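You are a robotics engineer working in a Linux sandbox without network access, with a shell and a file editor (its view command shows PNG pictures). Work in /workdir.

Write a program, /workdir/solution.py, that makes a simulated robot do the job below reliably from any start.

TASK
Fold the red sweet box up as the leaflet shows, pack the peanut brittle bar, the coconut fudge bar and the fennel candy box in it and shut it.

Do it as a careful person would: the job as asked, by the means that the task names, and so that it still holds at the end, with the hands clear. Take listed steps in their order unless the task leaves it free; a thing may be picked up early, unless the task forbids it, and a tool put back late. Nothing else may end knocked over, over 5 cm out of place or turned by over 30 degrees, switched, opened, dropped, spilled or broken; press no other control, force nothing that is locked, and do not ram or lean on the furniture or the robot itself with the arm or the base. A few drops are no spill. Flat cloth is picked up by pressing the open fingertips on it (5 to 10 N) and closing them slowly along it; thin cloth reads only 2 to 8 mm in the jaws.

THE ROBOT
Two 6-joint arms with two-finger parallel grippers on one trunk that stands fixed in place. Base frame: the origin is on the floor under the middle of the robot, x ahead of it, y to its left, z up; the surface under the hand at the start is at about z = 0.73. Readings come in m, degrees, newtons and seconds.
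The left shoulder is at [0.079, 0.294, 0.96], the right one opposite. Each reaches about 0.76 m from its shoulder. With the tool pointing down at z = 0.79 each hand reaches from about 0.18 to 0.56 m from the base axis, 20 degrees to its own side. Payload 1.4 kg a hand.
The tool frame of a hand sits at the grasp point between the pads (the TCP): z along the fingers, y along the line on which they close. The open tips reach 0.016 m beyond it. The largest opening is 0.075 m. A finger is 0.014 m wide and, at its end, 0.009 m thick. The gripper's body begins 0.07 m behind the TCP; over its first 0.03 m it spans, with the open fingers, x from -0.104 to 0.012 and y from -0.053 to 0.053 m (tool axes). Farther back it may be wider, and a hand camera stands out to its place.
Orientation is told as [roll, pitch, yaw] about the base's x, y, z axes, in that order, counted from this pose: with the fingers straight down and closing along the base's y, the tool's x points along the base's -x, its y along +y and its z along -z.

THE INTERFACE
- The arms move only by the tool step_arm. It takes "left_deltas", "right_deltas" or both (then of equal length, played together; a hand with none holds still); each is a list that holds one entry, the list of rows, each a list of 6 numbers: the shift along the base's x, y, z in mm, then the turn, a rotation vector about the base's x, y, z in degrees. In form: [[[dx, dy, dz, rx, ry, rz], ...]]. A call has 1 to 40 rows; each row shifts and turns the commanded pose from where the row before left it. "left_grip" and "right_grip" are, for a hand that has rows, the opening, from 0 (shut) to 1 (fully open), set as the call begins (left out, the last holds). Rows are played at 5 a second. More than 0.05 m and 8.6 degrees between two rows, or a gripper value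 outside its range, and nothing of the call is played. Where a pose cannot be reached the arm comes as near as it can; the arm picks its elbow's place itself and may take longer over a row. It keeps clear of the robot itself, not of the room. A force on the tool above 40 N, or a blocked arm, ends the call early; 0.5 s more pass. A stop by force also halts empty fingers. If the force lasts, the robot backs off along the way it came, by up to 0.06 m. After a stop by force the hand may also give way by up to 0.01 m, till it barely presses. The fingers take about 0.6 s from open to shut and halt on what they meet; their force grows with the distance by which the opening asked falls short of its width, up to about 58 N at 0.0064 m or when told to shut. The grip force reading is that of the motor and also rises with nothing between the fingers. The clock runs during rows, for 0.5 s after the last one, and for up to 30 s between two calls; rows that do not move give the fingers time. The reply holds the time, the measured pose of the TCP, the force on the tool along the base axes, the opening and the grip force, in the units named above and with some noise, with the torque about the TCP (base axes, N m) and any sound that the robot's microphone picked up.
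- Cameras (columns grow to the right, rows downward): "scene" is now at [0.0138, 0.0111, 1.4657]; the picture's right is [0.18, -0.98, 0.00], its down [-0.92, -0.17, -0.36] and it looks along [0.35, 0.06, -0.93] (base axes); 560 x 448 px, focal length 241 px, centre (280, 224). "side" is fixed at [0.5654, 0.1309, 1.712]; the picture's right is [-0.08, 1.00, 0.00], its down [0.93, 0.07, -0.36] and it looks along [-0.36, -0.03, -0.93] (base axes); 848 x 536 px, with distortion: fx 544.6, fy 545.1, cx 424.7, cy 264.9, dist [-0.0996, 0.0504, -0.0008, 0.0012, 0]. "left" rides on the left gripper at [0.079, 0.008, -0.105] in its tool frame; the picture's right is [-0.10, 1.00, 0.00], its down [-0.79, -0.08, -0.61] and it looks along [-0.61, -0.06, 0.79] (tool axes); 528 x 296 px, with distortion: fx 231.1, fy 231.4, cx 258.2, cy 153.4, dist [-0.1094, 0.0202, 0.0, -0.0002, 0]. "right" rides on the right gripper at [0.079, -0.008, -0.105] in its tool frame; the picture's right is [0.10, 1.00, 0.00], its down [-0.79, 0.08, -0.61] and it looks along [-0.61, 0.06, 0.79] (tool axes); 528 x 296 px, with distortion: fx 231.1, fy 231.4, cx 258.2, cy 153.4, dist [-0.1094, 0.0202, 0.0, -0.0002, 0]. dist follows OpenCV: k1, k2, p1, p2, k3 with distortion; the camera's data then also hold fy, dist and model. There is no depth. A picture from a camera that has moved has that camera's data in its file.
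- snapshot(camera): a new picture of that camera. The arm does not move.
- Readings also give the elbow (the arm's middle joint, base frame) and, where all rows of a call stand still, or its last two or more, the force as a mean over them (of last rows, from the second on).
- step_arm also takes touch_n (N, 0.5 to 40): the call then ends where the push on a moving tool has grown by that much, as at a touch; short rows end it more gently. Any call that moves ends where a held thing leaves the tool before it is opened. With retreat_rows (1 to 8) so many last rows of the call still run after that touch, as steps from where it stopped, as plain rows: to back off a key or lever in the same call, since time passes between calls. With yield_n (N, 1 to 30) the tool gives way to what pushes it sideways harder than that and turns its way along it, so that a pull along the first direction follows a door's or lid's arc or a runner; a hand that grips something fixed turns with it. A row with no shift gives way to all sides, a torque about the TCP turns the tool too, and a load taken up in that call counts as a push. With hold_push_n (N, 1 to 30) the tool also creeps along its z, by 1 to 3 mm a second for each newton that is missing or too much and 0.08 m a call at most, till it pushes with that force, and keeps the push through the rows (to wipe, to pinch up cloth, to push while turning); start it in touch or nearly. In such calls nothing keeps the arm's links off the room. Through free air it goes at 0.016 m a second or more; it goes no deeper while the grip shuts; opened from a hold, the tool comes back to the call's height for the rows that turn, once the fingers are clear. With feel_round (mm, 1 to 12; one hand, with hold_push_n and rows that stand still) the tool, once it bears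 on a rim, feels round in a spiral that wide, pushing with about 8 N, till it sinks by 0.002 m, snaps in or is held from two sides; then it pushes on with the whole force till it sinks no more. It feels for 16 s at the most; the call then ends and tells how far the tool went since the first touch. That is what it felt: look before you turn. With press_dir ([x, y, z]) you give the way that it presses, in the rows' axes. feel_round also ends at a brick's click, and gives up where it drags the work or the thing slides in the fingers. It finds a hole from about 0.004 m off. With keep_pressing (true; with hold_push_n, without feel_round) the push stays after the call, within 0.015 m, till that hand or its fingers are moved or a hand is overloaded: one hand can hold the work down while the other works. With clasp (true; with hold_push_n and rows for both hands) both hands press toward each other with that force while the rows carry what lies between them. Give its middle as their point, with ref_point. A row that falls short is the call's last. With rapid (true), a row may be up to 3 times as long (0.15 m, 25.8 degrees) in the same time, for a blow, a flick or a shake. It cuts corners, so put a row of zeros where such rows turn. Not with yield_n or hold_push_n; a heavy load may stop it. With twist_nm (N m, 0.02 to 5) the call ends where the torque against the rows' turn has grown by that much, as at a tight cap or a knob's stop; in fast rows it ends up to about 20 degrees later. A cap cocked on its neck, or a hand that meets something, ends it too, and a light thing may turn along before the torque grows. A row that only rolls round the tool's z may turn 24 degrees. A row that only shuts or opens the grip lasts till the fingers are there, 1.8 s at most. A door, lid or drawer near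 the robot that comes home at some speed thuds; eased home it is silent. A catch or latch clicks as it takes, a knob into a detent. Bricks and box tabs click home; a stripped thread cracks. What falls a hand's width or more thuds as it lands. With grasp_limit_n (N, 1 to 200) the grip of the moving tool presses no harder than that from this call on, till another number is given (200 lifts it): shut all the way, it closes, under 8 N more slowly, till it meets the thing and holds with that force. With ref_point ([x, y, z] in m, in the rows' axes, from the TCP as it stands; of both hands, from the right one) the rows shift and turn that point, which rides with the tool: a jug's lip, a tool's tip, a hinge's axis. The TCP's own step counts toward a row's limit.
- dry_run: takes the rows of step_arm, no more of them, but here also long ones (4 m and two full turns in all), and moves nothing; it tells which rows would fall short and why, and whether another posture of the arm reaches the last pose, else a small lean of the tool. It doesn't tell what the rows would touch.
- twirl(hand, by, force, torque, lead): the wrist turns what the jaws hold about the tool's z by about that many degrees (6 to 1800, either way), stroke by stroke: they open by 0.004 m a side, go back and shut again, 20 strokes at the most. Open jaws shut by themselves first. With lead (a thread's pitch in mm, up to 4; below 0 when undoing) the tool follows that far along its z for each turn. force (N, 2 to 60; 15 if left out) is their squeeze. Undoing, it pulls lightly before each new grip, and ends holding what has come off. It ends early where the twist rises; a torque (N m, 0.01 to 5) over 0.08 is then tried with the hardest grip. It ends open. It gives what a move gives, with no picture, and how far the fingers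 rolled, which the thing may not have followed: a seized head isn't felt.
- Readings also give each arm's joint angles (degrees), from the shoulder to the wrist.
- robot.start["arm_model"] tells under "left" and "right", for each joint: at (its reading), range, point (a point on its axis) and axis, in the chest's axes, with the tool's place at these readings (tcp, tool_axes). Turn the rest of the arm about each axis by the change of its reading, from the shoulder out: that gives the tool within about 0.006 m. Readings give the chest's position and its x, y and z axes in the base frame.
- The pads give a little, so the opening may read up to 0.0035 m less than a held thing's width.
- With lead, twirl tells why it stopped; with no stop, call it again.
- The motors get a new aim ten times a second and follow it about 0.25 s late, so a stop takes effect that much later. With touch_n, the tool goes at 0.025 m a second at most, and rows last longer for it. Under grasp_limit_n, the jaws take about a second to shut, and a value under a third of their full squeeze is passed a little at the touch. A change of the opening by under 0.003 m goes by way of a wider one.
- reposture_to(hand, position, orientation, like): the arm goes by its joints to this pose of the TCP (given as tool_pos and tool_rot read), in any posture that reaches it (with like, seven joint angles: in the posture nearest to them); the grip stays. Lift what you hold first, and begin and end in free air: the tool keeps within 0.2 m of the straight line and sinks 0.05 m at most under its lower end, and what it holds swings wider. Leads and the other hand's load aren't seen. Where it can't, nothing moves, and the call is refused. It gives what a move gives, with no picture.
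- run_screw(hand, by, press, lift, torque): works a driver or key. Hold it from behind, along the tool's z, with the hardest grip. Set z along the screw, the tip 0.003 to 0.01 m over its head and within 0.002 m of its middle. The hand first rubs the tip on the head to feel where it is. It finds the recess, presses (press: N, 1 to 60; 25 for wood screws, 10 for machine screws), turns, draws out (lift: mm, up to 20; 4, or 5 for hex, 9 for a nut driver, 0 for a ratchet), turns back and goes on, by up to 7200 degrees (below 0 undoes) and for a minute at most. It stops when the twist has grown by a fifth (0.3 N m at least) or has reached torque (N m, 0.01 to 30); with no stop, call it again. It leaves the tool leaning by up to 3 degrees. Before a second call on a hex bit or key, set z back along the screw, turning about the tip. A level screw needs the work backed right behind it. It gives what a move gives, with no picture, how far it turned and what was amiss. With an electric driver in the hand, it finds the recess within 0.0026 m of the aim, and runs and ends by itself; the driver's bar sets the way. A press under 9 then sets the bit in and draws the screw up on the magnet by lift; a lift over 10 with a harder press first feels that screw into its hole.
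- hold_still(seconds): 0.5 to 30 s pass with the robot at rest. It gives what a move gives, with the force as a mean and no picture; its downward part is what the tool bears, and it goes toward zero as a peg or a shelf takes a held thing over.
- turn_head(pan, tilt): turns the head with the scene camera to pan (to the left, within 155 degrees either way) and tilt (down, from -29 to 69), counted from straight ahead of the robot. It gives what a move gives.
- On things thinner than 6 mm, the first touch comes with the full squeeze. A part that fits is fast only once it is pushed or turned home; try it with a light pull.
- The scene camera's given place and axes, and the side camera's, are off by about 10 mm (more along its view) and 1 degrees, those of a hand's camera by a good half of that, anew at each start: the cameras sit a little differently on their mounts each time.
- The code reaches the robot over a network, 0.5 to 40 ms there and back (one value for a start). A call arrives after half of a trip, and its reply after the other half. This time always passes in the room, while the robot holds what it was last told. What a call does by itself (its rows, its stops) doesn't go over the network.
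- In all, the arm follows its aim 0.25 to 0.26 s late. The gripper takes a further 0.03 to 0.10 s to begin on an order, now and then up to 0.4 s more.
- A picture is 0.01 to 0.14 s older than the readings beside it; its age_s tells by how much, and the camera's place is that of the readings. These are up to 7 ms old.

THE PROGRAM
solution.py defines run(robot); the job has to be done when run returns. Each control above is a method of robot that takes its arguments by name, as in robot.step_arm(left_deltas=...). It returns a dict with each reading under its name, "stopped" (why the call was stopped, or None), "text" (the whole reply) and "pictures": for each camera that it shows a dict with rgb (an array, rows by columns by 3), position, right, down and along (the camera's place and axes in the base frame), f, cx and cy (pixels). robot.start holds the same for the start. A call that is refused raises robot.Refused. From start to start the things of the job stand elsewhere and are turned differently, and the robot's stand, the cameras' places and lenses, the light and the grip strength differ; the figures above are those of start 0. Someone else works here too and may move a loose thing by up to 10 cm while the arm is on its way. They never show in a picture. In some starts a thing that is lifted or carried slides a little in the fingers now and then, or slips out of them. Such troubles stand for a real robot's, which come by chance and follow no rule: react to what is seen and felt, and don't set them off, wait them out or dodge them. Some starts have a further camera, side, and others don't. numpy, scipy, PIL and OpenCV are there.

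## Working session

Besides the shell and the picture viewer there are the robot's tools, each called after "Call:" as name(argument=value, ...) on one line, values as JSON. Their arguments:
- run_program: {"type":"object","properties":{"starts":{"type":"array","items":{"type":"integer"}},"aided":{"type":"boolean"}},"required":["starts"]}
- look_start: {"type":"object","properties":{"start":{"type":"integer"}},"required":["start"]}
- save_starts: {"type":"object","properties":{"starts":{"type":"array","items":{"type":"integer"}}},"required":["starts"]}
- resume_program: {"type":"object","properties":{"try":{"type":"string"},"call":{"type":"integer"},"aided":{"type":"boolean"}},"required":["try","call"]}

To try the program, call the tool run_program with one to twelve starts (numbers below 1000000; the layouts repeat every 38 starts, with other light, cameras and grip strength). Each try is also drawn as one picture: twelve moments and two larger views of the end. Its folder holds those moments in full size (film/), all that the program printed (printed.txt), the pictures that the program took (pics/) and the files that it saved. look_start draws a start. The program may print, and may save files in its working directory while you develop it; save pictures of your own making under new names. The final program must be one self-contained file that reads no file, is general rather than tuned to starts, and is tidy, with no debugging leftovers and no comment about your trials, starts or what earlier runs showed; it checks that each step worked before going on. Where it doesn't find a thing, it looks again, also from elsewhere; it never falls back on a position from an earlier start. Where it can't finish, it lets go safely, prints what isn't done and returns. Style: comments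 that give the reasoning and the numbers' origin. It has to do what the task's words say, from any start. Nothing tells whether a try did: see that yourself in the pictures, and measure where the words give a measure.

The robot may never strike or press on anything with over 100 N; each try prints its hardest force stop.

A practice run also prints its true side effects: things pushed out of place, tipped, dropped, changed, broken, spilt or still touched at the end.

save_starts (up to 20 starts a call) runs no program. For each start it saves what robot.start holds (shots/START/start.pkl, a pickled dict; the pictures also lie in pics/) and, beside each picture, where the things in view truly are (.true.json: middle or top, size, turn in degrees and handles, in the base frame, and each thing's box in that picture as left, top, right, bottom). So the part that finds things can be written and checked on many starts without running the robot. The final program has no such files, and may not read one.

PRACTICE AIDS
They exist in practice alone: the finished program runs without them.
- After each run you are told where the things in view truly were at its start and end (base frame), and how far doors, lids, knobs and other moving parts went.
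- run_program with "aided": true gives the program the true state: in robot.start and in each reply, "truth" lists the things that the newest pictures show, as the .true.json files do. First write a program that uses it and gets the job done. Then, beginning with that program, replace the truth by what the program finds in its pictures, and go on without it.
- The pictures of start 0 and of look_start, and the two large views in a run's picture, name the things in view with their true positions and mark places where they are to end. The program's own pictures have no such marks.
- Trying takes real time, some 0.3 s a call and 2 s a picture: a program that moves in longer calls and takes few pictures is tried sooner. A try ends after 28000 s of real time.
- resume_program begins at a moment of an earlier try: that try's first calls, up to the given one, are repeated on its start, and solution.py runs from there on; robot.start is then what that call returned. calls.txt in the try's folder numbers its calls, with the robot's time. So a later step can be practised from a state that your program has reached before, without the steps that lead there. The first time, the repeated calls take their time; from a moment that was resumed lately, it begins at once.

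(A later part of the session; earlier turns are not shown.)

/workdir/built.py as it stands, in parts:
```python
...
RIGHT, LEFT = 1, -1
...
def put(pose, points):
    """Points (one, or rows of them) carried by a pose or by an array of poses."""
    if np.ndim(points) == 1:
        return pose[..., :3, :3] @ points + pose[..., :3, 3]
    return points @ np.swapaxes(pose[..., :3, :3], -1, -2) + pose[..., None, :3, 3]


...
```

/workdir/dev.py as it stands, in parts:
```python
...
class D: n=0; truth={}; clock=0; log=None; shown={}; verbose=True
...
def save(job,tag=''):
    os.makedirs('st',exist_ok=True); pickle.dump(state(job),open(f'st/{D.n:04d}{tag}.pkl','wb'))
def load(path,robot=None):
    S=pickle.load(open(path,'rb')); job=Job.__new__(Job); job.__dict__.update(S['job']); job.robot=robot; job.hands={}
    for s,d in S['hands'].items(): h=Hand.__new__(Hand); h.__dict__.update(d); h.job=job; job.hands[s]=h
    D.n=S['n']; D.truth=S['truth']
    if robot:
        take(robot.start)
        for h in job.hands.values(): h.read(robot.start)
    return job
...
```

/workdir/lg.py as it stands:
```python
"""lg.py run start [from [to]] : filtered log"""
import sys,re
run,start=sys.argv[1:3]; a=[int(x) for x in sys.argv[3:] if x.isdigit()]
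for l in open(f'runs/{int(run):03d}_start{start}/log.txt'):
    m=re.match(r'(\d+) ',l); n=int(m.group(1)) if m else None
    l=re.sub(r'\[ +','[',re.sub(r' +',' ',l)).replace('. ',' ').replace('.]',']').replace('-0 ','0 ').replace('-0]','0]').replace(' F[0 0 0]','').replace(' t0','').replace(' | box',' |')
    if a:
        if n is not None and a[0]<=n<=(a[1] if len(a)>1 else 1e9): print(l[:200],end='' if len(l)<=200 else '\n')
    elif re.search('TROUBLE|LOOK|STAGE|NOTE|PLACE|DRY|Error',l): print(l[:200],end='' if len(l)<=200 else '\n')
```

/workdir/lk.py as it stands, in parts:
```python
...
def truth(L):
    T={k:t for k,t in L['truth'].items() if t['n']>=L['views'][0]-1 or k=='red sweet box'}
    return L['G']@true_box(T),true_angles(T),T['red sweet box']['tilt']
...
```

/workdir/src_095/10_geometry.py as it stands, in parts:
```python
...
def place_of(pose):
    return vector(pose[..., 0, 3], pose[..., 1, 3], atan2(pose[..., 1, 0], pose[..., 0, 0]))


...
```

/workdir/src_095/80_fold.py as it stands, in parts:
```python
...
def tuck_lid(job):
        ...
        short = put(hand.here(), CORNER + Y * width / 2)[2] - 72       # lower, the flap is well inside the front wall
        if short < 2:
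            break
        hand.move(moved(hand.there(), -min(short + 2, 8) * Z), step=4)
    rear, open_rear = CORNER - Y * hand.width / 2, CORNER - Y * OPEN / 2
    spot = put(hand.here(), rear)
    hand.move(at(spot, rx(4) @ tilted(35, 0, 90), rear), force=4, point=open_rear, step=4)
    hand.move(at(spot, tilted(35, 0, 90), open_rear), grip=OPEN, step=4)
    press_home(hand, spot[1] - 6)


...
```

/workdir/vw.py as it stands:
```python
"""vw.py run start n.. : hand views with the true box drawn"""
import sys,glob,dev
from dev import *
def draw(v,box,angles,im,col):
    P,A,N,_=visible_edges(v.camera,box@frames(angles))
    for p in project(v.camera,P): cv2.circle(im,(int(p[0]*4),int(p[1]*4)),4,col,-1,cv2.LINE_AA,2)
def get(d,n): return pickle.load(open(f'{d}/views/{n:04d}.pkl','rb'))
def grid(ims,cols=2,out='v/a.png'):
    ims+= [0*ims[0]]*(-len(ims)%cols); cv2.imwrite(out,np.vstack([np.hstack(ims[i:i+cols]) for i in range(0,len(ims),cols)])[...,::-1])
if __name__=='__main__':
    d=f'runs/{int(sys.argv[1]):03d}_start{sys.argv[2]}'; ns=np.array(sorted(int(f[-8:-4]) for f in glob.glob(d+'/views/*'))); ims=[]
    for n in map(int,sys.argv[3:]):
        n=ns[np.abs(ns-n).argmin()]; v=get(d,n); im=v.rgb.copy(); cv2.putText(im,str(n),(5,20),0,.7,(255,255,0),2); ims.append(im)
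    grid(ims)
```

```bash
cd /workdir; for a in "0 144 148" "1 325 329" "3 363 368" "14 346 350" "14 719 731" "22 387 395" "10 675 678" "6 687 712"; do set -- $a; echo "== $a"; python3 lg.py 95 $a | cut -c1-150; done
```

```text
== 0 144 148
144 184s transfer:1775 l [311 45 45] err[1 -1 -3][0 0 0] w43.3 |[-0.8 0.7 0.5]
146 188s NOTE {'the left forearm leant on something, up to 13 N': ''}
146 188s travel:667 l [547 -167 51] err[-9 29 -1][2 0 7] w43.3 |[-0.8 0.7 0.5]
147 189s NOTE {'the left forearm leant on something, up to 14 N': ''}
== 1 325 329
325 547s transfer:1775 l [337 -343 48] err[3 0 1][0 0 -1] w43.3 |[-11.8 -21 3 ] t21
327 551s NOTE {'the left forearm leant on something, up to 13 N': ''}
327 551s travel:667 l [395 -445 55] err[-16 9 3][-1 2 3] w43.3 |[-11.8 -21 3 ] t21
328 552s NOTE {'the left forearm leant on something, up to 13 N': ''}
== 3 363 368
363 652s transfer:1775 l [269 -116 53] err[-1 3 1][1 0 0] w15.8 |[0 -2 -0.2]
365 656s NOTE {'the left forearm leant on something, up to 6 N': ''}
365 656s travel:667 l [546 -37 57] err[-6 0 0][0 0 1] w0.1 |[0 -2 -0.2]
365 656s PRINT trouble: the peanut brittle bar slipped out
365 656s TROUBLE Trouble('the peanut brittle bar slipped out') ['counted:128', 'fold_ear:2054', 'arrange:1617', 'make_way:1834', 'set_aside:1820', 'tr
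366 657s NOTE {'the left forearm leant on something, up to 7 N': ''}
367 658s NOTE {'the left forearm leant on something, up to 6 N': ''}
== 14 346 350
347 616s travel:667 l [528 -25 52] err[0 2 0][0 0 0] w45.0 |[0.3 1.9 0.1]
348 616s NOTE {'the left forearm leant on something, up to 5 N': ''}
348 616s transfer:1782 l [527 -27 15] err[-1 0 -2][0 0 0] w45.0 |[0.3 1.9 0.1]
349 617s NOTE {'the left forearm leant on something, up to 4 N': ''}
349 617s transfer:1783 l [528 -28 4] err[0 -1 1][0 0 0] w45.0 |[0.3 1.9 0.1]
350 619s transfer:1792 l [520 -26 3] err[-9 2 1][0 1 1] w64.0 |[0.3 1.9 0.1]
== 14 719 731
720 1402s travel:667 r [348 -101 285] err[1 -3 5][1 1 0] w75.0 |[0.5 0.9 -0.6]
722 1404s NOTE stopped in row 11 (left hand): the arm was blocked (forearm on something outside); the commanded pose is now the measured one {'the lef
722 1404s PRINT trouble: stopped in row 11 (left hand): the arm was blocked (forearm on something outside); the commanded pose is now the measured one
722 1404s TROUBLE Trouble('stopped in row 11 (left hand): the arm was blocked (forearm on something outside); the commanded pose is now the measured o
726 1409s travel:667 l [104 -20 228] err[-1 0 2][0 0 0] w74.7 |[0.5 0.9 0 ]
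727 1409s LOOK 1v 188 0.82 0.008 cpu0.1 [389.8 -3.3 -0.1] err [3.4 -2 -0.8] {} 
727 1409s TRY pack(fennelcandybox) 2
727 1409s PLACE [387.8 -6.7 -0.9] left [11.5]
729 1414s NOTE {'the left forearm leant on something, up to 15 N': ''}
729 1414s travel:667 l [409 -20 145] err[-33 16 1][2 1 6] w74.3 |[-3.5 2 0.8]
730 1415s NOTE {'the left forearm leant on something, up to 15 N': ''}
== 22 387 395
387 720s LOOK 1v 185 0.89 0.002 cpu0.8 [402.7 198.7 16.9] err [0.2 1 0.1] {'front ear': -5} 
389 726s NOTE {'the left forearm leant on something, up to 10 N': ''}
389 726s travel:667 l [180 109 59] err[11 9 20][2 0 -2] w0.0 |[-0.2 -1 0.2]
390 727s NOTE {'the left forearm leant on something, up to 10 N': ''}
390 727s PRINT trouble: the left arm did not arrive
390 727s TROUBLE OutOfReach('the left arm did not arrive') ['counted:128', 'fold_ear:2056', 'approach:703', 'travel:670']
391 728s NOTE {'the left forearm leant on something, up to 6 N': ''}
392 728s NOTE {'the left forearm leant on something, up to 5 N': ''}
392 728s retreat:695 r [49 -59 46] err[-2 1 1][0 0 0] w2.5 |[0.1 0 0.2]
393 730s NOTE {'the left forearm leant on something, up to 5 N': ''}
393 730s retreat:696 r [51 -59 44] err[0 1 -1][0 0 0] w26.2 |[0.1 0 0.2]
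394 731s NOTE {'the left forearm leant on something, up to 4 N': ''}
394 731s retreat:700 r [87 -59 97] err[1 1 1][0 0 0] w26.2 |[0.1 0 0.2]
== 10 675 678
675 1268s transfer:1775 l [499 182 44] err[1 -2 -4][-1 0 0] w45.2 |[-0.7 -0.1 0.5]
677 1277s NOTE {'the left forearm leant on something, up to 18 N': ''}
677 1277s travel:667 l [-1 -6 122] err[-1 -2 -3][0 0 0] w45.2 |[-0.7 -0.1 0.5]
678 1278s transfer:1782 l [0 -5 49] err[0 -1 -5][0 -1 0] w45.2 |[-0.7 -0.1 0.2]
== 6 687 712
687 1322s transfer:1775 l [505 -69 44] err[0 -2 -4][-1 1 0] w41.3 |[0.5 1.1 0.7]
689 1330s NOTE {'the left forearm leant on something, up to 7 N': ''}
689 1330s travel:667 l [-2 -4 85] err[-2 0 -6][0 0 0] w41.3 |[4 5.6 -3.2]
690 1332s transfer:1782 l [1 -5 18] err[1 -1 -3][0 -1 0] w41.3 |[3.5 9.5 -1.6]
691 1333s transfer:1783 l [0 -5 17] err[0 -1 10][0 0 0] w41.3 |[3.4 10.5 -1 ]
692 1334s transfer:1792 l [-1 -1 16] err[-1 3 9][0 0 0] w60.2 front=86 |[3.4 10.5 -1 ]
693 1336s transfer:1793 l [1 -6 110] err[1 -2 -1][0 -1 0] w60.3 |[3.8 6.5 1.7]
695 1339s travel:667 l [-4 -24 118] err[-1 -3 -4][0 -1 0] w75.0 |[3.8 6.5 1.7]
698 1342s travel:667 l [-1 5 212] err[2 -3 -1][1 0 -1] w75.0 |[3.8 6.5 1.7]
699 1342s LOOK 1v 121 0.57 0.001 UNSOUND cpu1.8 [408.2 -34.1 -5.1] err [-0.4 0 0.2] {} 
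701 1347s travel:667 l [35 -109 243] err[0 -3 -3][0 0 -1] w75.0 |[3.8 6.5 1.7]
702 1347s LOOK 2v 311 0.70 0.006 cpu1.7 [408.2 -34.1 -5.1] err [-0.4 0 -0.1] {'flap': -5} 
702 1347s STAGE pack(coconutfudgebar)
702 1347s TRY pack(coconutfudgebar) 1
702 1347s PLACE [408.3 -33.6 -5.1] left [6.8]
704 1354s travel:667 l [416 47 138] err[1 -6 -5][-1 -1 0] w75.0 |[0.4 0 0.1]
707 1363s travel:667 l [485 65 71] err[-5 -2 -2][-1 1 0] w75.0 |[0.4 0 0.1]
709 1364s NOTE {'the left forearm leant on something, up to 5 N': ''}
709 1364s transfer:1772 l [489 71 30] err[0 4 2][1 0 0] w65.8 |[0.4 0 0.1]
710 1365s NOTE {'the left forearm leant on something, up to 10 N': ''}
710 1365s transfer:1773 l [489 70 5] err[-1 3 3][1 0 1] w65.8 |[0.4 0 0.1]
711 1367s NOTE {'the left forearm leant on something, up to 5 N': ''}
711 1367s transfer:1774 l [488 69 4] err[-2 1 2][0 0 0] w43.1 |[0.4 0 0.1]
712 1368s transfer:1775 l [484 60 38] err[-6 -7 -9][-2 1 0] w43.1 |[0.4 0 0.1]
```

```bash
cd /workdir; python3 - <<'E'
from PIL import Image
ims=[Image.open(p).convert('RGB') for p in ['runs/095_start0/film/07_181s.png','start0/pics/000_scene.png']]
print([i.size for i in ims])
W=sum(i.size[0] for i in ims); H=max(i.size[1] for i in ims)
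o=Image.new('RGB',(W,H)); x=0
for i in ims: o.paste(i,(x,0)); x+=i.size[0]
o.save('v/a.png')
E
cat t42.py | head -30; python3 - <<'E'
import sys; sys.path.insert(0,'/workdir')
from dev import *
job=load('/workdir/runs/095_start0/st/0132.pkl')
print(place_of(job.box))
for n,p in job.sweets.items(): print(n,place_of(p))
for k,t in D.truth.items():
    if 'wall' not in k and 'ear' not in k and 'lid' not in k and 'flap' not in k: print(k,t)
h=job.hands[LEFT]
print(put(job.box@h.mirror,np.array([547,-167,51.])))
E
```

```text
[(640, 400), (560, 448)]
from t35 import *
ims=[]
for d in sys.argv[1:]:
    job,views=get('runs/'+d)
    job.room.survey(views,job.tints,[put(job.box,o) for o in OUTLINES]+[put(p,solid(n)) for n,p in job.sweets.items() if p is not None])
    im=picture(job,views)[50:,30:-30].copy(); cv2.putText(im,d,(5,15),0,.5,(255,255,255),1); ims.append(cv2.resize(im,None,fx=2,fy=2))
from vw import grid
grid(ims,2)
[ 215.8 -143.3 -117.6]
peanut brittle bar [187.8 161.3  96.7]
coconut fudge bar [403.8 108.2 122.8]
fennel candy box [361.8 222.  108.3]
red sweet box {'name': 'red sweet box', 'centre': [0.236, -0.14, 0.731], 'size': [0.186, 0.118, 0.003], 'yaw': -117.0, 'tilt': 0, 'foot_top_z': [0.73, 0.733], 'n': 132}
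peanut brittle bar {'name': 'peanut brittle bar', 'centre': [0.206, 0.163, 0.738], 'size': [0.105, 0.042, 0.016], 'yaw': -84.0, 'tilt': 0, 'foot_top_z': [0.73, 0.746], 'n': 132}
inside {'name': 'red sweet box inside', 'top': [0.239, -0.142, 0.733], 'size': [0.142, 0.091], 'yaw': -117.0, 'n': 132}
coconut fudge bar {'name': 'coconut fudge bar', 'centre': [0.42, 0.113, 0.738], 'size': [0.09, 0.044, 0.017], 'yaw': -56.0, 'tilt': 0, 'foot_top_z': [0.73, 0.747], 'n': 132}
fennel candy box {'name': 'fennel candy box', 'centre': [0.379, 0.225, 0.739], 'size': [0.07, 0.046, 0.018], 'yaw': -71.0, 'tilt': 0, 'foot_top_z': [0.73, 0.748], 'n': 132}
leaflet {'name': 'leaflet', 'centre': [0.583, 0.267, 0.863], 'size': [0.42, 0.193, 0.265], 'yaw': -88.0, 'tilt': 0, 'foot_top_z': [0.73, 0.995], 'n': 122}
pointed lamp finial {'name': 'pointed lamp finial', 'centre': [0.265, -0.535, 0.762], 'size': [0.032, 0.032, 0.064], 'yaw': -90.0, 'tilt': 0, 'foot_top_z': [0.73, 0.794], 'n': 132}
short lamp stem {'name': 'short lamp stem', 'centre': [0.38, -0.535, 0.777], 'size': [0.034, 0.034, 0.094], 'yaw': -90.0, 'tilt': 0, 'foot_top_z': [0.73, 0.824], 'n': 122}
long lamp stem {'name': 'long lamp stem', 'centre': [0.465, -0.595, 0.79], 'size': [0.034, 0.034, 0.12], 'yaw': -90.0, 'tilt': 0, 'foot_top_z': [0.73, 0.85], 'n': 31}
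lamp foot {'name': 'lamp foot', 'centre': [0.285, -0.675, 0.773], 'size': [0.132, 0.132, 0.086], 'yaw': -90.0, 'tilt': 0, 'foot_top_z': [0.73, 0.816], 'n': 31}
[321.7 418.7  51. ]
```

View /workdir/v/a.png

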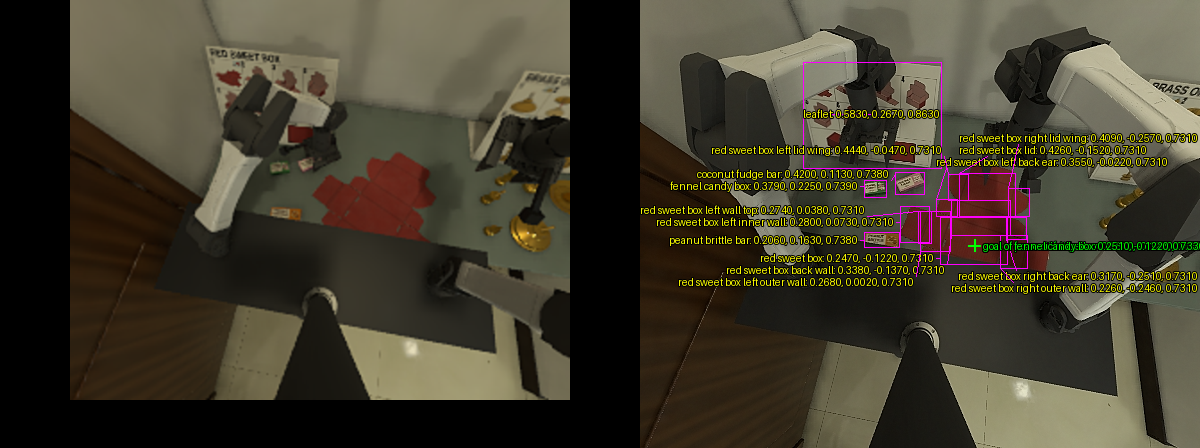

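```bash
cd /workdir; cat t35.py | head -50; OMP_NUM_THREADS=1 python3 t42.py 095_start0 095_start14 095_start22 095_start6 095_start1 095_start3
```

```text
from dev import *
import built
np.set_printoptions(precision=2)
def get(d):
    job=load(glob.glob(d+'/st/*survey.pkl')[0]); views=[pickle.load(open(f,'rb')) for f in sorted(glob.glob(d+'/views/*.pkl'))]; views=[v for v in views if v.n<=D.n]
    for v in views: v.settle(job.hands[v.side])
    return job,views
def picture(job,views):
    im=np.stack([on_floor(views,[v.rgb[...,k].astype(float) for v in views]) for k in range(3)],-1)*1.6
    e=lambda m:m&~grown(m,-1)
    im[e(job.room.free>0)]=(0,255,255); im[e(job.room.table>0)]=(255,255,0); im[job.room.posts<0]=(0,0,255)
    for n,p in job.sweets.items():
        if p is not None: im[e(FLOOR.fill(put(p,footprint(n,6))))]=(255,0,255)
    return np.clip(im,0,255).astype(np.uint8)[::-1,::-1]
if __name__=='__main__':
    job,views=get(sys.argv[1]); print(job.tints)
    for v in views:
        f=Fit([v],job.box,{},(40,40,25,5,5,8),slack=(0,0)); print(v.n,v.side,v.joints.round(),f.expected,f.matched,difference(f.box,job.box))
    G=job.box@inv(true_box())
    for n in SWEETS:
        (L,W,H),c=SWEETS[n]; T=G@true_sweet(n)
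        for v in views:
            P=put(T,vector(*np.mgrid[-.6:.61:.05,-.66:.67:.11],0).reshape(-1,3)*(L,W,0)+Z*H); S=vector(*np.mgrid[-.6:.61:.05,-.66:.67:.11],0).reshape(-1,3)
            if v.sees(P).all():
                C=look_up(colours(v)-job.tints[v.side],project(v.camera,P)); lab=(np.abs(S[:,0]+.145)<.27)&(np.abs(S[:,1])<.35); ins=np.abs(S).max(1)<.5
                print(n[:6],v.n,np.percentile(C[lab],[25,50,75],axis=0).T.ravel(),np.percentile(C[ins&~lab],[25,50,75],axis=0).T.ravel(),round(norm(v.camera[:3,3]-T[:3,3])))
    cv2.imwrite('v/a.png',cv2.resize(picture(job,views),None,fx=3,fy=3)[...,::-1])
```

View /workdir/v/a.png

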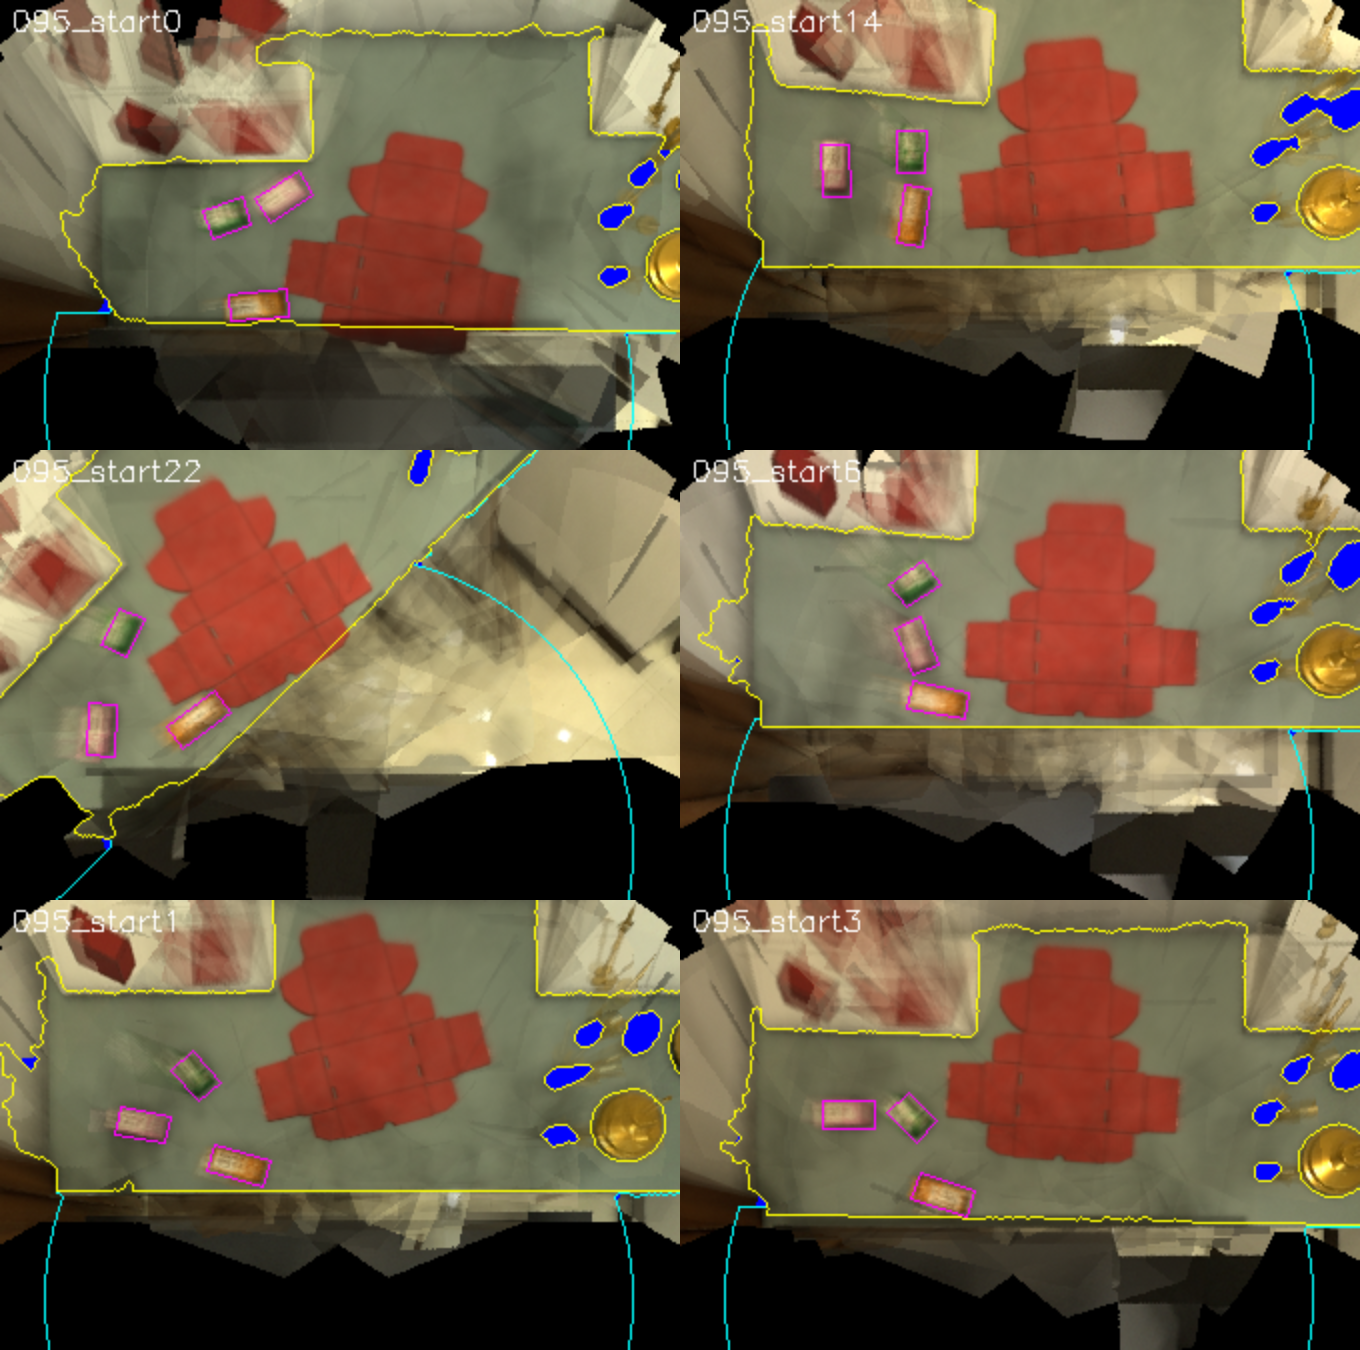

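```bash
cd /workdir; for s in 6 8 10 11 14 22; do echo "== $s"; n=$(grep -m1 "STAGE shut_lid" runs/095_start$s/log.txt | cut -d' ' -f1); python3 lg.py 95 $s $((n+5)) 2000 | grep -v travel | sed 's/tuck_lid://; s/press_home/ph/; s/^[0-9]* [0-9]*s //' | cut -c1-125; done
```

```text
== 6
2321 r [0 12 173] err[0 -2 -2][-1 0 0] F[0 0 -5] w40.1 lid=12 flap=99 |[-0.4 0.1 0 ]
2323 r [-1 28 157] err[-1 11 5][1 1 -1] F[0 2.5 -6 ] w40.4 flap=115 Linner=97 |[-0.4 0.1 0 ]
2327 r [-1 15 146] err[-1 11 7][1 1 -1] F[0 1.5 -6 ] w45.0 back=88 lid=20 |[-0.4 0.1 0 ]
2327 r [0 2 129] err[0 8 6][1 1 -1] F[0 1.5 -6 ] w51.1 back=90 lid=30 |[0.1 2.2 0 ]
2327 r [0 -6 116] err[0 6 7][1 0 -1] F[0 1.5 -6 ] w53.8 lid=40 |[0.1 2.2 0 ]
2327 r [1 -11 99] err[1 6 4][0 0 -1] F[0 1.5 -6 ] w57.2 lid=52 |[0.1 2.2 0 ]
2327 r [-1 -10 81] err[-1 8 0][1 0 0] F[0 1.5 -6 ] w61.4 lid=67 |[-1.8 5.9 0 ]
2335 r [-2 29 92] err[-1 3 2][0 0 0] F[0 0 -4] w62.2 lid=61 |[-1.8 5.9 0 ]
2336 r [-1 31 89] err[0 11 0][1 0 -1] F[0 0 -4] w75.0 flap=105 |[-2 6.9 -1 ]
ph:2341 r [-2 23 68] err[-2 10 0][2 0 -1] F[0 0 -7] w75.0 lid=92 flap=88 |[-2 6.9 -1 ]
ph:2344 r [-6 -14 69] err[-1 10 -2][2 0 -1] w75.0 |[-2 6.9 -1 ]
ph:2345 r [-6 -28 143] err[-1 1 2][0 0 0] w75.0 |[-2 6.9 -1 ]
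LOOK 2v 393 0.78 0.003 cpu4.9 [390.2 -20 -14.1] err [-0.4 2.8 0.6] {'lid': -12, 'flap': 9} WRONG
TRY shut_lid() 2
PLACE [393 -20.4 -13.4] right [12]
ph:2341 r [18 -21 66] err[18 -11 -2][-3 -4 -1] F[0 0 -7] w74.4 |[0.3 -2.8 -0.6]
ph:2344 r [-4 -46 73] err[1 2 1][0 0 -1] w74.9 |[-9.8 5.1 0.4]
ph:2345 r [-7 -50 143] err[-2 2 2][0 0 0] w74.9 |[-9.8 5.1 0.4]
LOOK 2v 308 0.71 0.002 cpu5.4 [400.2 -12.1 -13.1] err [0.1 0.4 -0.7] {} 
PRINT The box is packed and shut.
== 8
2319 r [-6 73 216] err[-1 1 0][0 0 0] w54.1 |[-1.2 0.9 0.2]
2320 r [-1 14 177] err[-1 -4 0][-1 -1 0] F[0 0 -5] w54.3 lid=10 flap=90 |[-1.2 0.9 0.2]
2321 r [0 1 171] err[0 -2 0][-1 0 0] F[0 0 -5] w40.6 lid=14 flap=95 |[-1.2 0.9 0.2]
2323 r [-1 25 157] err[-1 9 5][1 0 -1] F[0 2.5 -6 ] w40.7 lid=11 flap=115 |[-1.2 0.9 0.2]
2327 r [0 11 143] err[0 7 3][1 1 0] F[0 1.5 -6 ] w48.3 lid=21 |[-1.2 0.9 0.2]
2327 r [0 2 128] err[0 7 5][1 0 -1] F[0 1.5 -6 ] w50.3 back=90 lid=32 |[-1.5 2.9 0.2]
2327 r [-1 -5 115] err[-1 7 6][1 0 0] F[0 1.5 -6 ] w53.6 lid=40 |[-1.5 2.9 0.2]
2327 r [3 -10 97] err[3 7 2][1 0 -1] F[0 1.5 -6 ] w55.9 lid=53 |[-0.7 5 0.2]
2327 r [2 -12 83] err[2 6 1][1 -1 0] F[0 1.5 -6 ] w61.3 lid=64 |[-0.7 5 0.2]
2332 r [1 -12 75] err[1 5 -1][1 -1 0] F[0 1.5 -6 ] w61.5 lid=71 |[-0.7 5 0.2]
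2335 r [-3 31 91] err[-4 7 7][2 1 1] F[0 0 -4] w61.9 lid=63 |[-3.2 8.7 -1.8]
2336 r [-3 26 84] err[-4 9 1][2 0 0] F[0 0 -4] w75.0 lid=69 flap=104 |[-3.4 9.7 -1.8]
ph:2341 r [-3 23 67] err[-3 12 -1][2 0 0] F[0 0 -7] w75.1 lid=91 flap=88 |[-3.2 8.7 -1.8]
ph:2344 r [-8 -17 69] err[-3 9 -2][2 0 0] w74.7 |[-3.2 8.7 -1.8]
ph:2345 r [-7 -30 145] err[-2 1 3][0 0 0] w74.6 |[-3.2 8.7 -1.8]
LOOK 2v 336 0.76 0.007 cpu7.8 [337 -57.1 -8.9] err [-1 1.5 -0.5] {'flap': 4} 
PRINT The box is packed and shut.
== 10
2321 r [1 1 171] err[1 -5 -2][-2 -1 1] F[0 0 -5] w40.3 lid=13 flap=95 |[1.1 0.8 -0.6]
2323 r [1 25 155] err[1 10 4][0 0 -1] F[0 2.5 -6 ] w40.6 flap=115 |[1.1 0.8 -0.6]
2327 r [0 12 144] err[0 8 4][0 0 0] F[0 1.5 -6 ] w45.4 back=90 lid=20 |[1.1 0.8 -0.6]
2327 r [0 2 130] err[0 8 6][0 0 0] F[0 1.5 -6 ] w50.8 lid=28 |[1.1 0.8 -0.6]
2327 r [-1 -7 115] err[-1 5 5][0 0 0] F[0 1.5 -6 ] w54.4 lid=38 |[1.1 0.8 -0.6]
2327 r [-2 -14 99] err[-2 2 4][0 0 0] F[0 1.5 -6 ] w57.4 lid=50 |[1.1 0.8 -0.6]
2327 r [-4 -15 79] err[-4 2 -3][0 -1 0] F[0 1.5 -6 ] w62.0 lid=67 |[0.3 4.8 -0.6]
2335 r [-3 22 86] err[0 1 0][-1 -1 0] F[0 0 -4] w62.1 flap=111 |[0.3 4.8 -0.6]
2336 r [-4 19 83] err[0 4 -3][-1 -1 0] F[0 0 -4] w74.9 lid=69 flap=104 |[0.3 4.8 -0.6]
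ph:2341 r [-3 17 67] err[-3 8 -1][0 0 0] F[0 0 -7] w74.8 lid=91 flap=88 |[0.3 4.8 -0.6]
ph:2344 r [-9 -24 69] err[-4 4 -2][0 0 0] w74.8 |[0.3 4.8 -0.6]
ph:2345 r [-7 -34 146] err[-2 0 5][-1 0 1] w74.8 |[0.3 4.8 -0.6]
LOOK 2v 352 0.74 0.001 cpu6.8 [340.6 -20 1.1] err [-1.8 1.6 0.4] {'lid': -10, 'flap': 8} WRONG
TRY shut_lid() 2
PLACE [342.1 -18.2 1.5] right [12]
ph:2341 r [14 -29 65] err[14 -19 -3][-5 -4 -1] F[0 0 -7] w74.4 |[1.7 -1.6 -0.4]
insist:603 r [15 -29 65] err[15 -19 -3][-5 -4 -1] F[0 0 -6.2] w74.4 |[1.7 -1.6 -0.4]
insist:603 r [14 -29 65] err[14 -19 -3][-5 -4 -1] F[0 0 -5.3] w74.4 |[1.7 -1.6 -0.4]
insist:603 r [15 -29 65] err[15 -19 -3][-5 -4 -1] F[0 0 -4.4] w74.4 |[1.7 -1.6 -0.4]
ph:2344 r [-3 -53 73] err[2 -6 2][-2 -1 0] w75.0 |[-3.1 3.5 -0.4]
ph:2345 r [-8 -53 146] err[-3 0 5][-1 0 0] w75.0 |[-3.1 3.5 -0.4]
LOOK 2v 304 0.73 0.020 UNSOUND cpu5.7 [345.5 -15 1.1] err [0 -0.2 0 ] {'front': -4, 'lid': -4} 
LOOK 3v 398 0.69 0.006 cpu7.5 [345.5 -15 1.1] err [0.2 -0.5 0.2] {'lid': -4} 
PRINT The box is packed and shut.
== 11
2321 l [4 -6 160] err[4 -4 -10][-1 -1 0] F[0 0 -5] w40.1 flap=108 |[-1 0.1 0.3]
2323 l [3 20 153] err[3 4 2][0 0 0] F[0 2.5 -6 ] w40.6 flap=115 |[-1 0.1 0.3]
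2327 l [2 8 141] err[2 4 2][1 0 -1] F[0 1.5 -6 ] w45.4 lid=22 |[-1 0.1 0.3]
2327 l [4 2 126] err[4 7 2][1 0 0] F[0 1.5 -6 ] w50.4 lid=32 |[-0.7 3.1 0.3]
2327 l [3 -6 113] err[3 7 4][1 0 0] F[0 1.5 -6 ] w54.1 lid=41 |[-0.7 3.1 0.3]
2327 l [3 -11 96] err[3 5 1][1 -1 0] F[0 1.5 -6 ] w57.1 lid=54 |[-0.7 3.1 0.3]
2327 l [4 -10 83] err[4 8 1][2 0 0] F[0 1.5 -6 ] w62.1 lid=62 |[-0.5 5.1 0.3]
2332 l [2 -12 75] err[2 6 -2][2 -1 1] F[0 1.5 -6 ] w62.0 lid=71 |[-0.5 5.1 0.3]
2335 l [1 25 86] err[0 1 2][1 0 0] F[0 0 -4] w62.0 lid=68 |[-0.5 5.1 0.3]
2336 l [2 21 76] err[0 3 -7][1 0 0] F[0 0 -4] w75.2 lid=78 flap=100 |[-0.5 5.1 0.3]
ph:2341 l [2 21 67] err[2 9 -1][2 0 -1] F[0 0 -7] w75.1 lid=92 flap=88 |[-0.5 5.1 0.3]
ph:2344 l [-3 -17 69] err[1 8 -3][1 -1 -1] w75.2 |[-0.5 5.1 0.3]
ph:2345 l [-3 -29 141] err[2 2 -1][0 -1 0] w75.2 |[-0.5 5.1 0.3]
LOOK 2v 333 0.71 0.002 cpu11.0 [416 1.6 5.5] err [1.5 1.9 0.3] {'lid': -6, 'flap': 4} 
TRY shut_lid() 2
PLACE [418 0.3 5.7] right [12]
ph:2341 r [9 -28 66] err[9 -18 -2][-6 -2 -1] F[0 0 -7] w74.6 |[-1.5 -1.9 -0.3]
ph:2344 r [-5 -50 73] err[0 -3 2][-2 0 0] w75.2 |[-3.1 2.3 0.7]
ph:2345 r [-7 -56 141] err[-2 -3 -1][-2 0 0] w75.2 |[-3.1 2.3 0.7]
LOOK 2v 369 0.79 0.001 cpu4.2 [420 3.6 6.5] err [-0.7 0 0 ] {'flap': -4, 'left top': -4} 
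PRINT The box is packed and shut.
== 14
2321 r [2 13 175] err[2 -2 -1][-1 0 0] F[0 0 -5] w40.2 lid=13 flap=94 |[0.4 1.5 -1.3]
2323 r [2 31 158] err[2 10 3][1 1 -1] F[0 2.5 -6 ] w40.8 back=88 lid=11 flap=115 |[0.4 1.5 -1.3]
2327 r [0 13 144] err[0 9 5][2 1 -1] F[0 1.5 -6 ] w45.1 lid=22 |[0.4 1.5 -1.3]
2327 r [1 4 130] err[1 9 7][1 1 -1] F[0 1.5 -6 ] w50.9 lid=30 |[0.4 1.5 -1.3]
2327 r [-1 -8 114] err[-1 5 5][1 0 0] F[0 1.5 -6 ] w54.4 lid=41 |[0.4 1.5 -1.3]
2327 r [0 -14 97] err[0 3 2][1 0 0] F[0 1.5 -6 ] w60.6 back=90 lid=54 flap=111 |[0.4 1.5 -1.3]
2327 r [1 -13 82] err[1 4 0][1 0 0] F[0 1.5 -6 ] w62.2 lid=64 flap=115 |[0.2 2.5 -1.3]
2335 r [0 26 91] err[-1 3 1][1 0 0] F[0 0 -4] w62.4 lid=61 |[0.2 2.5 -1.3]
2336 r [0 25 89] err[-1 8 -1][2 0 0] F[0 0 -4] w75.0 flap=105 |[0.2 2.5 -1.3]
ph:2341 r [0 27 89] err[0 16 21][2 1 -1] F[0 0 -7] w75.0 |[0.2 2.5 -1.3]
insist:603 r [0 26 86] err[0 15 18][2 1 -1] F[0 0 -11.2] w75.0 R25 |[0.2 2.5 -1.3]
NOTE stopped (right hand): the force on the tool passed its limit at 40 N (the readings are from after the stop); the command
ph:2344 r [-54 19 115] err[-49 45 44][10 10 0] w75.0 lid=92 flap=88 |[-1 3.3 -0.3]
ph:2345 r [-57 18 194] err[-52 50 52][11 11 1] w75.0 |[-1 3.3 -0.3]
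LOOK 2v 308 0.76 0.002 cpu6.1 [377.8 0.7 -11.1] err [-0.9 -0.5 -0.2] {} 
LOOK 3v 454 0.71 0.002 cpu6.3 [377.8 0.7 -11.1] err [-0.8 -0.6 -0.5] {} 
PRINT The box is packed and shut.
== 22
2321 l [3 0 170] err[3 -6 -3][-2 -1 0] F[0 0 -5] w40.0 lid=15 flap=97 |[-0.7 -0.3 -0.1]
2323 l [4 22 154] err[4 4 1][0 0 -1] F[0 2.5 -6 ] w40.2 flap=115 |[-0.7 -0.3 -0.1]
2327 l [4 8 140] err[4 4 0][0 0 -1] F[0 1.5 -6 ] w47.8 lid=24 |[-0.8 1.9 -1.1]
2327 l [3 0 126] err[3 5 2][1 0 -1] F[0 1.5 -6 ] w50.5 back=90 lid=34 |[-1.7 2.3 -1.1]
2327 l [3 -8 110] err[3 4 0][0 0 -1] F[0 1.5 -6 ] w54.1 lid=45 |[-1.7 2.3 -1.1]
2327 l [3 -14 95] err[3 3 -1][1 0 -1] F[0 1.5 -6 ] w56.9 lid=60 flap=106 |[-1.2 8.6 -0.1]
2327 l [-3 -9 91] err[-3 9 9][0 2 -1] F[0 1.5 -6 ] w62.0 |[3 13.4 -0.1]
2332 l [-3 -9 71] err[-3 9 -3][1 1 -1] F[0 1.5 -6 ] w61.6 lid=78 flap=103 |[4.2 16.1 -0.1]
NOTE stopped in row 3 (left hand): the held thing left the tool; the commanded pose is now the measured one {'stopped in row 
2335 l [0 25 76] err[2 -3 -3][0 -1 0] F[0 0 -4] w61.4 lid=82 flap=97 |[4.9 18 -0.1]
2335 l [0 25 76] err[2 -3 -3][0 -1 0] F[0 0 -4] w61.4 |[4.9 18 -0.1]
2336 l [1 24 74] err[3 2 -5][1 -1 -1] F[0 0 -4] w74.8 lid=84 |[4.9 18 -0.1]
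ph:2341 l [0 23 67] err[0 8 -1][2 0 -1] F[0 0 -7] w74.8 front=89 lid=91 flap=88 |[4.9 18 -0.1]
ph:2344 l [-4 -14 69] err[1 8 -3][2 -1 -1] w74.8 |[4.9 18 -0.1]
ph:2345 l [-2 -28 141] err[3 -1 0][0 -1 0] w74.8 |[4.9 18 -0.1]
LOOK 2v 264 0.68 0.015 cpu13.2 [445.7 158.7 22.9] err [0.1 -2.3 0.1] {'lid': -7} 
TRY shut_lid() 2
PLACE [443.6 157.7 23.1] left [12]
ph:2341 l [18 -27 65] err[18 -17 -3][-3 -4 -1] F[0 0 -7] w74.2 |[-0.1 2.3 -0.1]
insist:603 l [19 -24 65] err[19 -14 -3][-3 -4 -1] F[0 0 -6.2] w74.3 lid=94 flap=85 |[-0.1 2.3 -0.1]
insist:603 l [18 -24 65] err[18 -14 -3][-3 -4 -1] F[0 0 -5.5] w74.6 |[-0.1 2.3 -0.1]
insist:603 l [19 -22 65] err[19 -12 -3][-3 -4 -2] F[0 0 -4.7] w74.6 lid=96 flap=83 |[-0.1 2.3 -0.1]
ph:2344 l [2 -47 74] err[7 1 2][1 -1 -1] w74.9 |[1.6 3.7 -0.1]
ph:2345 l [-1 -52 142] err[3 1 0][0 -1 0] w74.9 |[1.6 3.7 -0.1]
LOOK 2v 251 0.77 0.013 cpu11.3 [447.7 157.7 22.9] err [0.5 0.1 0.2] {'lid': -4, 'flap': -5, 'left wing': 6} 
PRINT The box is packed and shut.
```

```bash
cd /workdir; python3 lg.py 95 7 205 330 | grep -v "travel:" | cut -c1-165 | head -75
```

```text
205 341s shut_jaws:1457 l [48 -59 46] err[-2 1 0][0 0 0] w2.3 |[2.2 1.5 0.2]
206 342s bend:1452 l [49 -59 46] err[-1 0 0][0 0 0] F[0 0 -2] w2.3 |[0.2 0.5 0.2]
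207 342s arrange:1621 l [48 -59 46] err[-2 0 1][0 0 0] F[0 0 -8] w2.3 |[0.2 0.5 0.2]
210 347s LOOK 1v 171 0.95 0.007 cpu0.1 [355 -162.6 -0.1] err [-1.3 0.2 0.2] {} 
213 352s play:1923 r [104 89 6] err[-1 0 -1][0 0 0] w74.5 |[1.3 -0.2 0.1]
214 353s play:1924 r [116 124 1] err[-1 0 1][0 0 0] F[0 0 -0.5] w74.5 |[1.3 -0.2 0.1]
215 354s play:1925 r [115 123 1] err[-2 4 1][1 0 0] F[0 -0.5 -0.5] w74.5 |[1.3 -0.2 0.1]
216 355s play:1926 r [108 78 3] err[0 6 1][1 0 0] F[0 0 -14] w74.4 R19 |[1.3 -0.2 0.1]
217 362s play:1927 r [106 76 3] err[-2 4 0][1 0 0] F[0 0 -14] w70.1 R18 |[1.3 -0.2 0.1]
218 363s play:1934 r [101 46 4] err[1 3 1][0 -2 0] F[0 0 -18] w62.4 R20 |[1.3 -0.2 0.1]
219 366s NOTE stopped in row 9 (right hand): the arm was blocked; the commanded pose is now the measured one {'stopped in row 9 (right hand)': 'the arm was blocked; 
219 366s PRINT trouble: stopped in row 9 (right hand): the arm was blocked; the commanded pose is now the measured one
219 366s TROUBLE Trouble('stopped in row 9 (right hand): the arm was blocked; the commanded pose is now the measured one') ['counted:128', 'fold_back:2028', 'play:19
220 367s retreat:695 r [104 74 28] err[0 -4 -5][-1 0 0] w42.9 back=10 backear=2 |[2.3 2.8 0.1]
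221 368s retreat:696 r [106 75 30] err[1 -3 -3][-1 0 0] w52.8 |[1.3 2.8 0.1]
222 370s retreat:700 r [114 33 69] err[1 -8 -10][-3 0 0] w53.0 |[1.3 2.8 0.1]
224 371s retreat:695 l [48 -57 45] err[0 -1 -1][0 0 0] w2.3 |[1.3 2.8 0.1]
225 373s retreat:696 l [50 -57 45] err[2 0 -1][0 0 0] w26.5 base=7 |[1.3 2.4 0.3] t7
226 374s retreat:700 l [86 -60 92] err[2 -4 -3][-1 -1 0] w26.5 |[1.3 2.4 0.3] t7
232 382s LOOK 1v 136 0.75 0.056 UNSOUND cpu2.1 [358.1 -162.6 -0.1] err [-3.1 -1 -0.3] {'back': -10, 'base': -10} 
235 389s LOOK 2v 300 0.79 0.028 UNSOUND cpu7.1 [358.1 -162.6 0.2] err [-0.1 -1.9 0 ] {'front': 7, 'back': -10, 'base': -10} 
238 402s LOOK 3v 433 0.68 0.038 UNSOUND cpu13.3 [358.1 -162.6 0.2] err [-0.1 -1.9 -0.1] {'back': -9, 'base': -10} 
241 421s LOOK 3v 406 0.66 0.027 UNSOUND cpu8.7 [358.1 -162.6 0.2] err [0 -1.1 0 ] {'back': -10, 'base': -10} 
244 432s LOOK 4v 540 0.65 0.022 UNSOUND cpu18.1 [358.1 -162.6 -0.1] err [-0.6 -0.7 0.2] {'back': -10, 'base': -10} 
247 454s LOOK 3v 485 0.73 0.001 cpu14.1 [358.1 -162.6 0.2] err [-0.9 -0.2 0.1] {'front': 12, 'back': -10, 'base': -10} WRONG
247 454s TRY fold_back() 2
247 454s PLACE [358 -161.6 0.3] right [12]
252 481s hold:1586 l [48 -49 46] err[-2 1 1][0 0 0] w34.2 |[0.9 0.2 -0.1] t10
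253 482s shut_jaws:1457 l [47 -49 46] err[-3 0 1][0 0 0] w2.6 front=92 Lfrontear=-9 |[-0.1 3.3 -0.1] t9
254 484s bend:1452 l [57 -62 36] err[7 -3 -9][-1 -2 0] F[0 0 -2] w2.6 front=89 back=12 outer=2 base=3 |[-11.1 -4 0.1] t3
255 485s arrange:1621 l [59 -64 34] err[9 -5 -12][-1 -2 0] F[0 0 -8] w2.6 front=91 |[-13.1 -5.9 0.1] t2
258 490s LOOK 1v 141 0.83 0.018 UNSOUND cpu0.8 [352 -147.5 0.4] err [-3.8 2 0.1] {'left front ear': -18, 'left back ear': 5, 'left outer': 4} 
261 495s LOOK 2v 297 0.91 0.009 cpu0.2 [352 -147.5 0.6] err [-0.9 1.6 -0.2] {'left front ear': -18, 'left back ear': 6, 'left outer': 4} WRONG
264 500s play:1923 r [105 87 6] err[0 0 0][0 0 0] w75.3 back=9 |[0.9 -1.6 0.2] t2
265 501s play:1924 r [117 123 1] err[0 0 1][0 0 0] F[0 0 -0.5] w75.2 |[0.9 -1.6 0.2] t2
266 502s play:1925 r [118 121 1] err[1 3 1][1 0 0] F[0 -0.5 -0.5] w75.3 |[0.9 -1.6 0.2] t2
267 503s play:1926 r [108 75 3] err[0 4 1][1 -1 0] F[0 0 -14] w74.7 R18 |[0.9 -1.6 0.2] t2
268 509s play:1927 r [108 74 2] err[-1 3 0][1 -1 0] F[0 0 -14] w70.1 R17 |[0.9 -1.6 0.2] t2
269 510s play:1934 r [101 43 4] err[0 2 1][0 -1 0] F[0 0 -18] w64.2 R22 |[0.9 -1.6 0.2] t2
270 513s play:1936 r [103 44 -4] err[2 -1 -7][0 1 0] F[0 0 -18] w55.9 back=59 backear=10 R19 |[0.9 -1.6 0.2] t2
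272 517s play:1942 r [112 83 44] err[7 6 2][1 -1 -1] w74.3 back=20 backear=3 |[0.9 -2.6 0 ] t2
273 519s play:1943 r [106 90 51] err[1 -2 -3][0 0 0] w74.3 base=1 |[0.9 -2.5 0 ] t1
279 526s LOOK 2v 305 0.93 0.001 cpu1.8 [351.1 -147.5 0.4] err [-0.2 -0.5 -0.2] {'left front ear': -18, 'left back ear': 4, 'left outer': 4} WRONG
279 526s TRY fold_back() 3
279 526s PLACE [285 -120 -24] right [11.3]
282 537s carry:1569 l [91 -100 37] err[10 -2 -8][-1 -2 -1] F[0 0 -2] w2.6 front=87 base=5 |[-24.2 -66.6 -23.2] t5
283 538s carry:1572 l [40 -56 40] err[4 -4 -6][-1 -1 0] F[0 0 -2] w2.6 front=85 |[7.8 2.1 0.5] t6
284 538s arrange:1621 l [47 -65 31] err[12 -13 -14][-3 -3 0] F[0 0 -8] w2.6 front=93 base=2 |[-1.7 -6 0.8] t2
287 545s LOOK 1v 143 0.83 0.000 cpu2.7 [278.1 -104.4 -22.1] err [-0.1 0.5 -0.5] {'left front ear': -18, 'left back ear': 6, 'left outer': 7, 'left inner': -5} WRONG
287 545s PLACE [315 -140 6] right [12]
291 562s scoop:1958 r [129 91 27] err[2 -2 -1][0 0 0] w50.3 |[0.1 -0.5 0.1] t1
292 564s scoop:1959 r [128 87 26] err[1 1 -3][0 0 0] w18.6 back=27 backear=8 |[0.5 -1.4 0.1] t1
293 565s shut_jaws:1457 r [129 84 31] err[2 -2 2][-1 0 0] w1.6 back=43 backear=1 |[-0.5 -1.8 0.1] t2
294 567s bend:1452 r [129 57 40] err[2 -2 -1][-1 0 -1] F[0 0 -5] w1.6 back=88 |[-0.5 -1.8 0.6] t1
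295 568s retreat:695 l [48 -61 29] err[14 -15 -17][-3 -3 -1] w2.6 |[-0.5 -1.8 0.4] t1
296 570s retreat:696 l [36 -47 44] err[1 -1 -2][0 -1 0] w25.7 Lfrontear=-16 |[-0.5 -1.8 0.1] t1
297 571s retreat:700 l [69 -44 98] err[-1 1 2][0 0 0] w25.7 lid=1 |[-1.2 0.1 -0.6] t1
300 576s overfold:1994 r [128 57 40] err[1 -2 -1][-1 0 -1] F[0 0 -3] w1.6 |[-1.2 0.1 -0.5] t1
301 578s carry:1569 r [104 143 38] err[2 -17 -2][-4 0 0] F[0 0 -3] w1.6 back=85 backear=-11 |[1.1 38.9 17.5] t2
302 578s carry:1572 r [127 59 40] err[0 0 -1][-1 1 -1] F[0 0 -3] w1.6 back=88 |[-13.2 18.5 -11.1] t1
303 580s bend:1452 r [126 44 38] err[0 -2 0][-1 1 -1] F[0 0 -5] w1.6 back=119 |[-4.2 -1.6 -0.1] t2
304 582s NOTE {'right hand out of reach, approached as far as the arm can': "row 8 (row 8: the arm would meet the robot's body; short by 0.005 m and 4.0 degrees)"}
305 583s PRINT trouble: the right hand fell short
305 583s TROUBLE OutOfReach('the right hand fell short') ['counted:128', 'fold_back:2035', 'overfold:1997', 'bend:1452', 'move:591', 'go:563']
306 584s retreat:695 r [120 31 38] err[-3 3 7][1 2 0] w1.8 front=91 back=143 backear=-14 |[-4.3 -11.7 4.9] t3
307 585s retreat:696 r [121 30 34] err[-2 2 3][1 1 0] w26.0 back=114 backear=3 outer=0 base=0 |[-5.1 -19.5 2.9]
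308 587s retreat:700 r [121 30 82] err[-2 1 1][0 0 0] w25.9 back=73 backear=-2 |[-7.2 -29.4 -1.1]
317 609s LOOK 2v 345 0.95 0.002 cpu13.4 [266.1 -130.4 4.9] err [0.1 0.1 0 ] {'left front ear': -9} WRONG
317 609s TRY fold_back() 4
317 609s PLACE [300 -80 6] right [12]
317 609s PRINT trouble: neither hand can carry the box
317 609s TROUBLE OutOfReach('neither hand can carry the box') ['counted:128', 'fold_back:2030', 'arrange:1618', 'bring:1608']
322 629s LOOK 1v 209 0.96 0.001 cpu0.3 [266.1 -130.4 4.9] err [-1.5 1.4 -0.1] {} 
322 629s TRY fold_back() 5
322 629s PLACE [300 -80 6] right [12]
```

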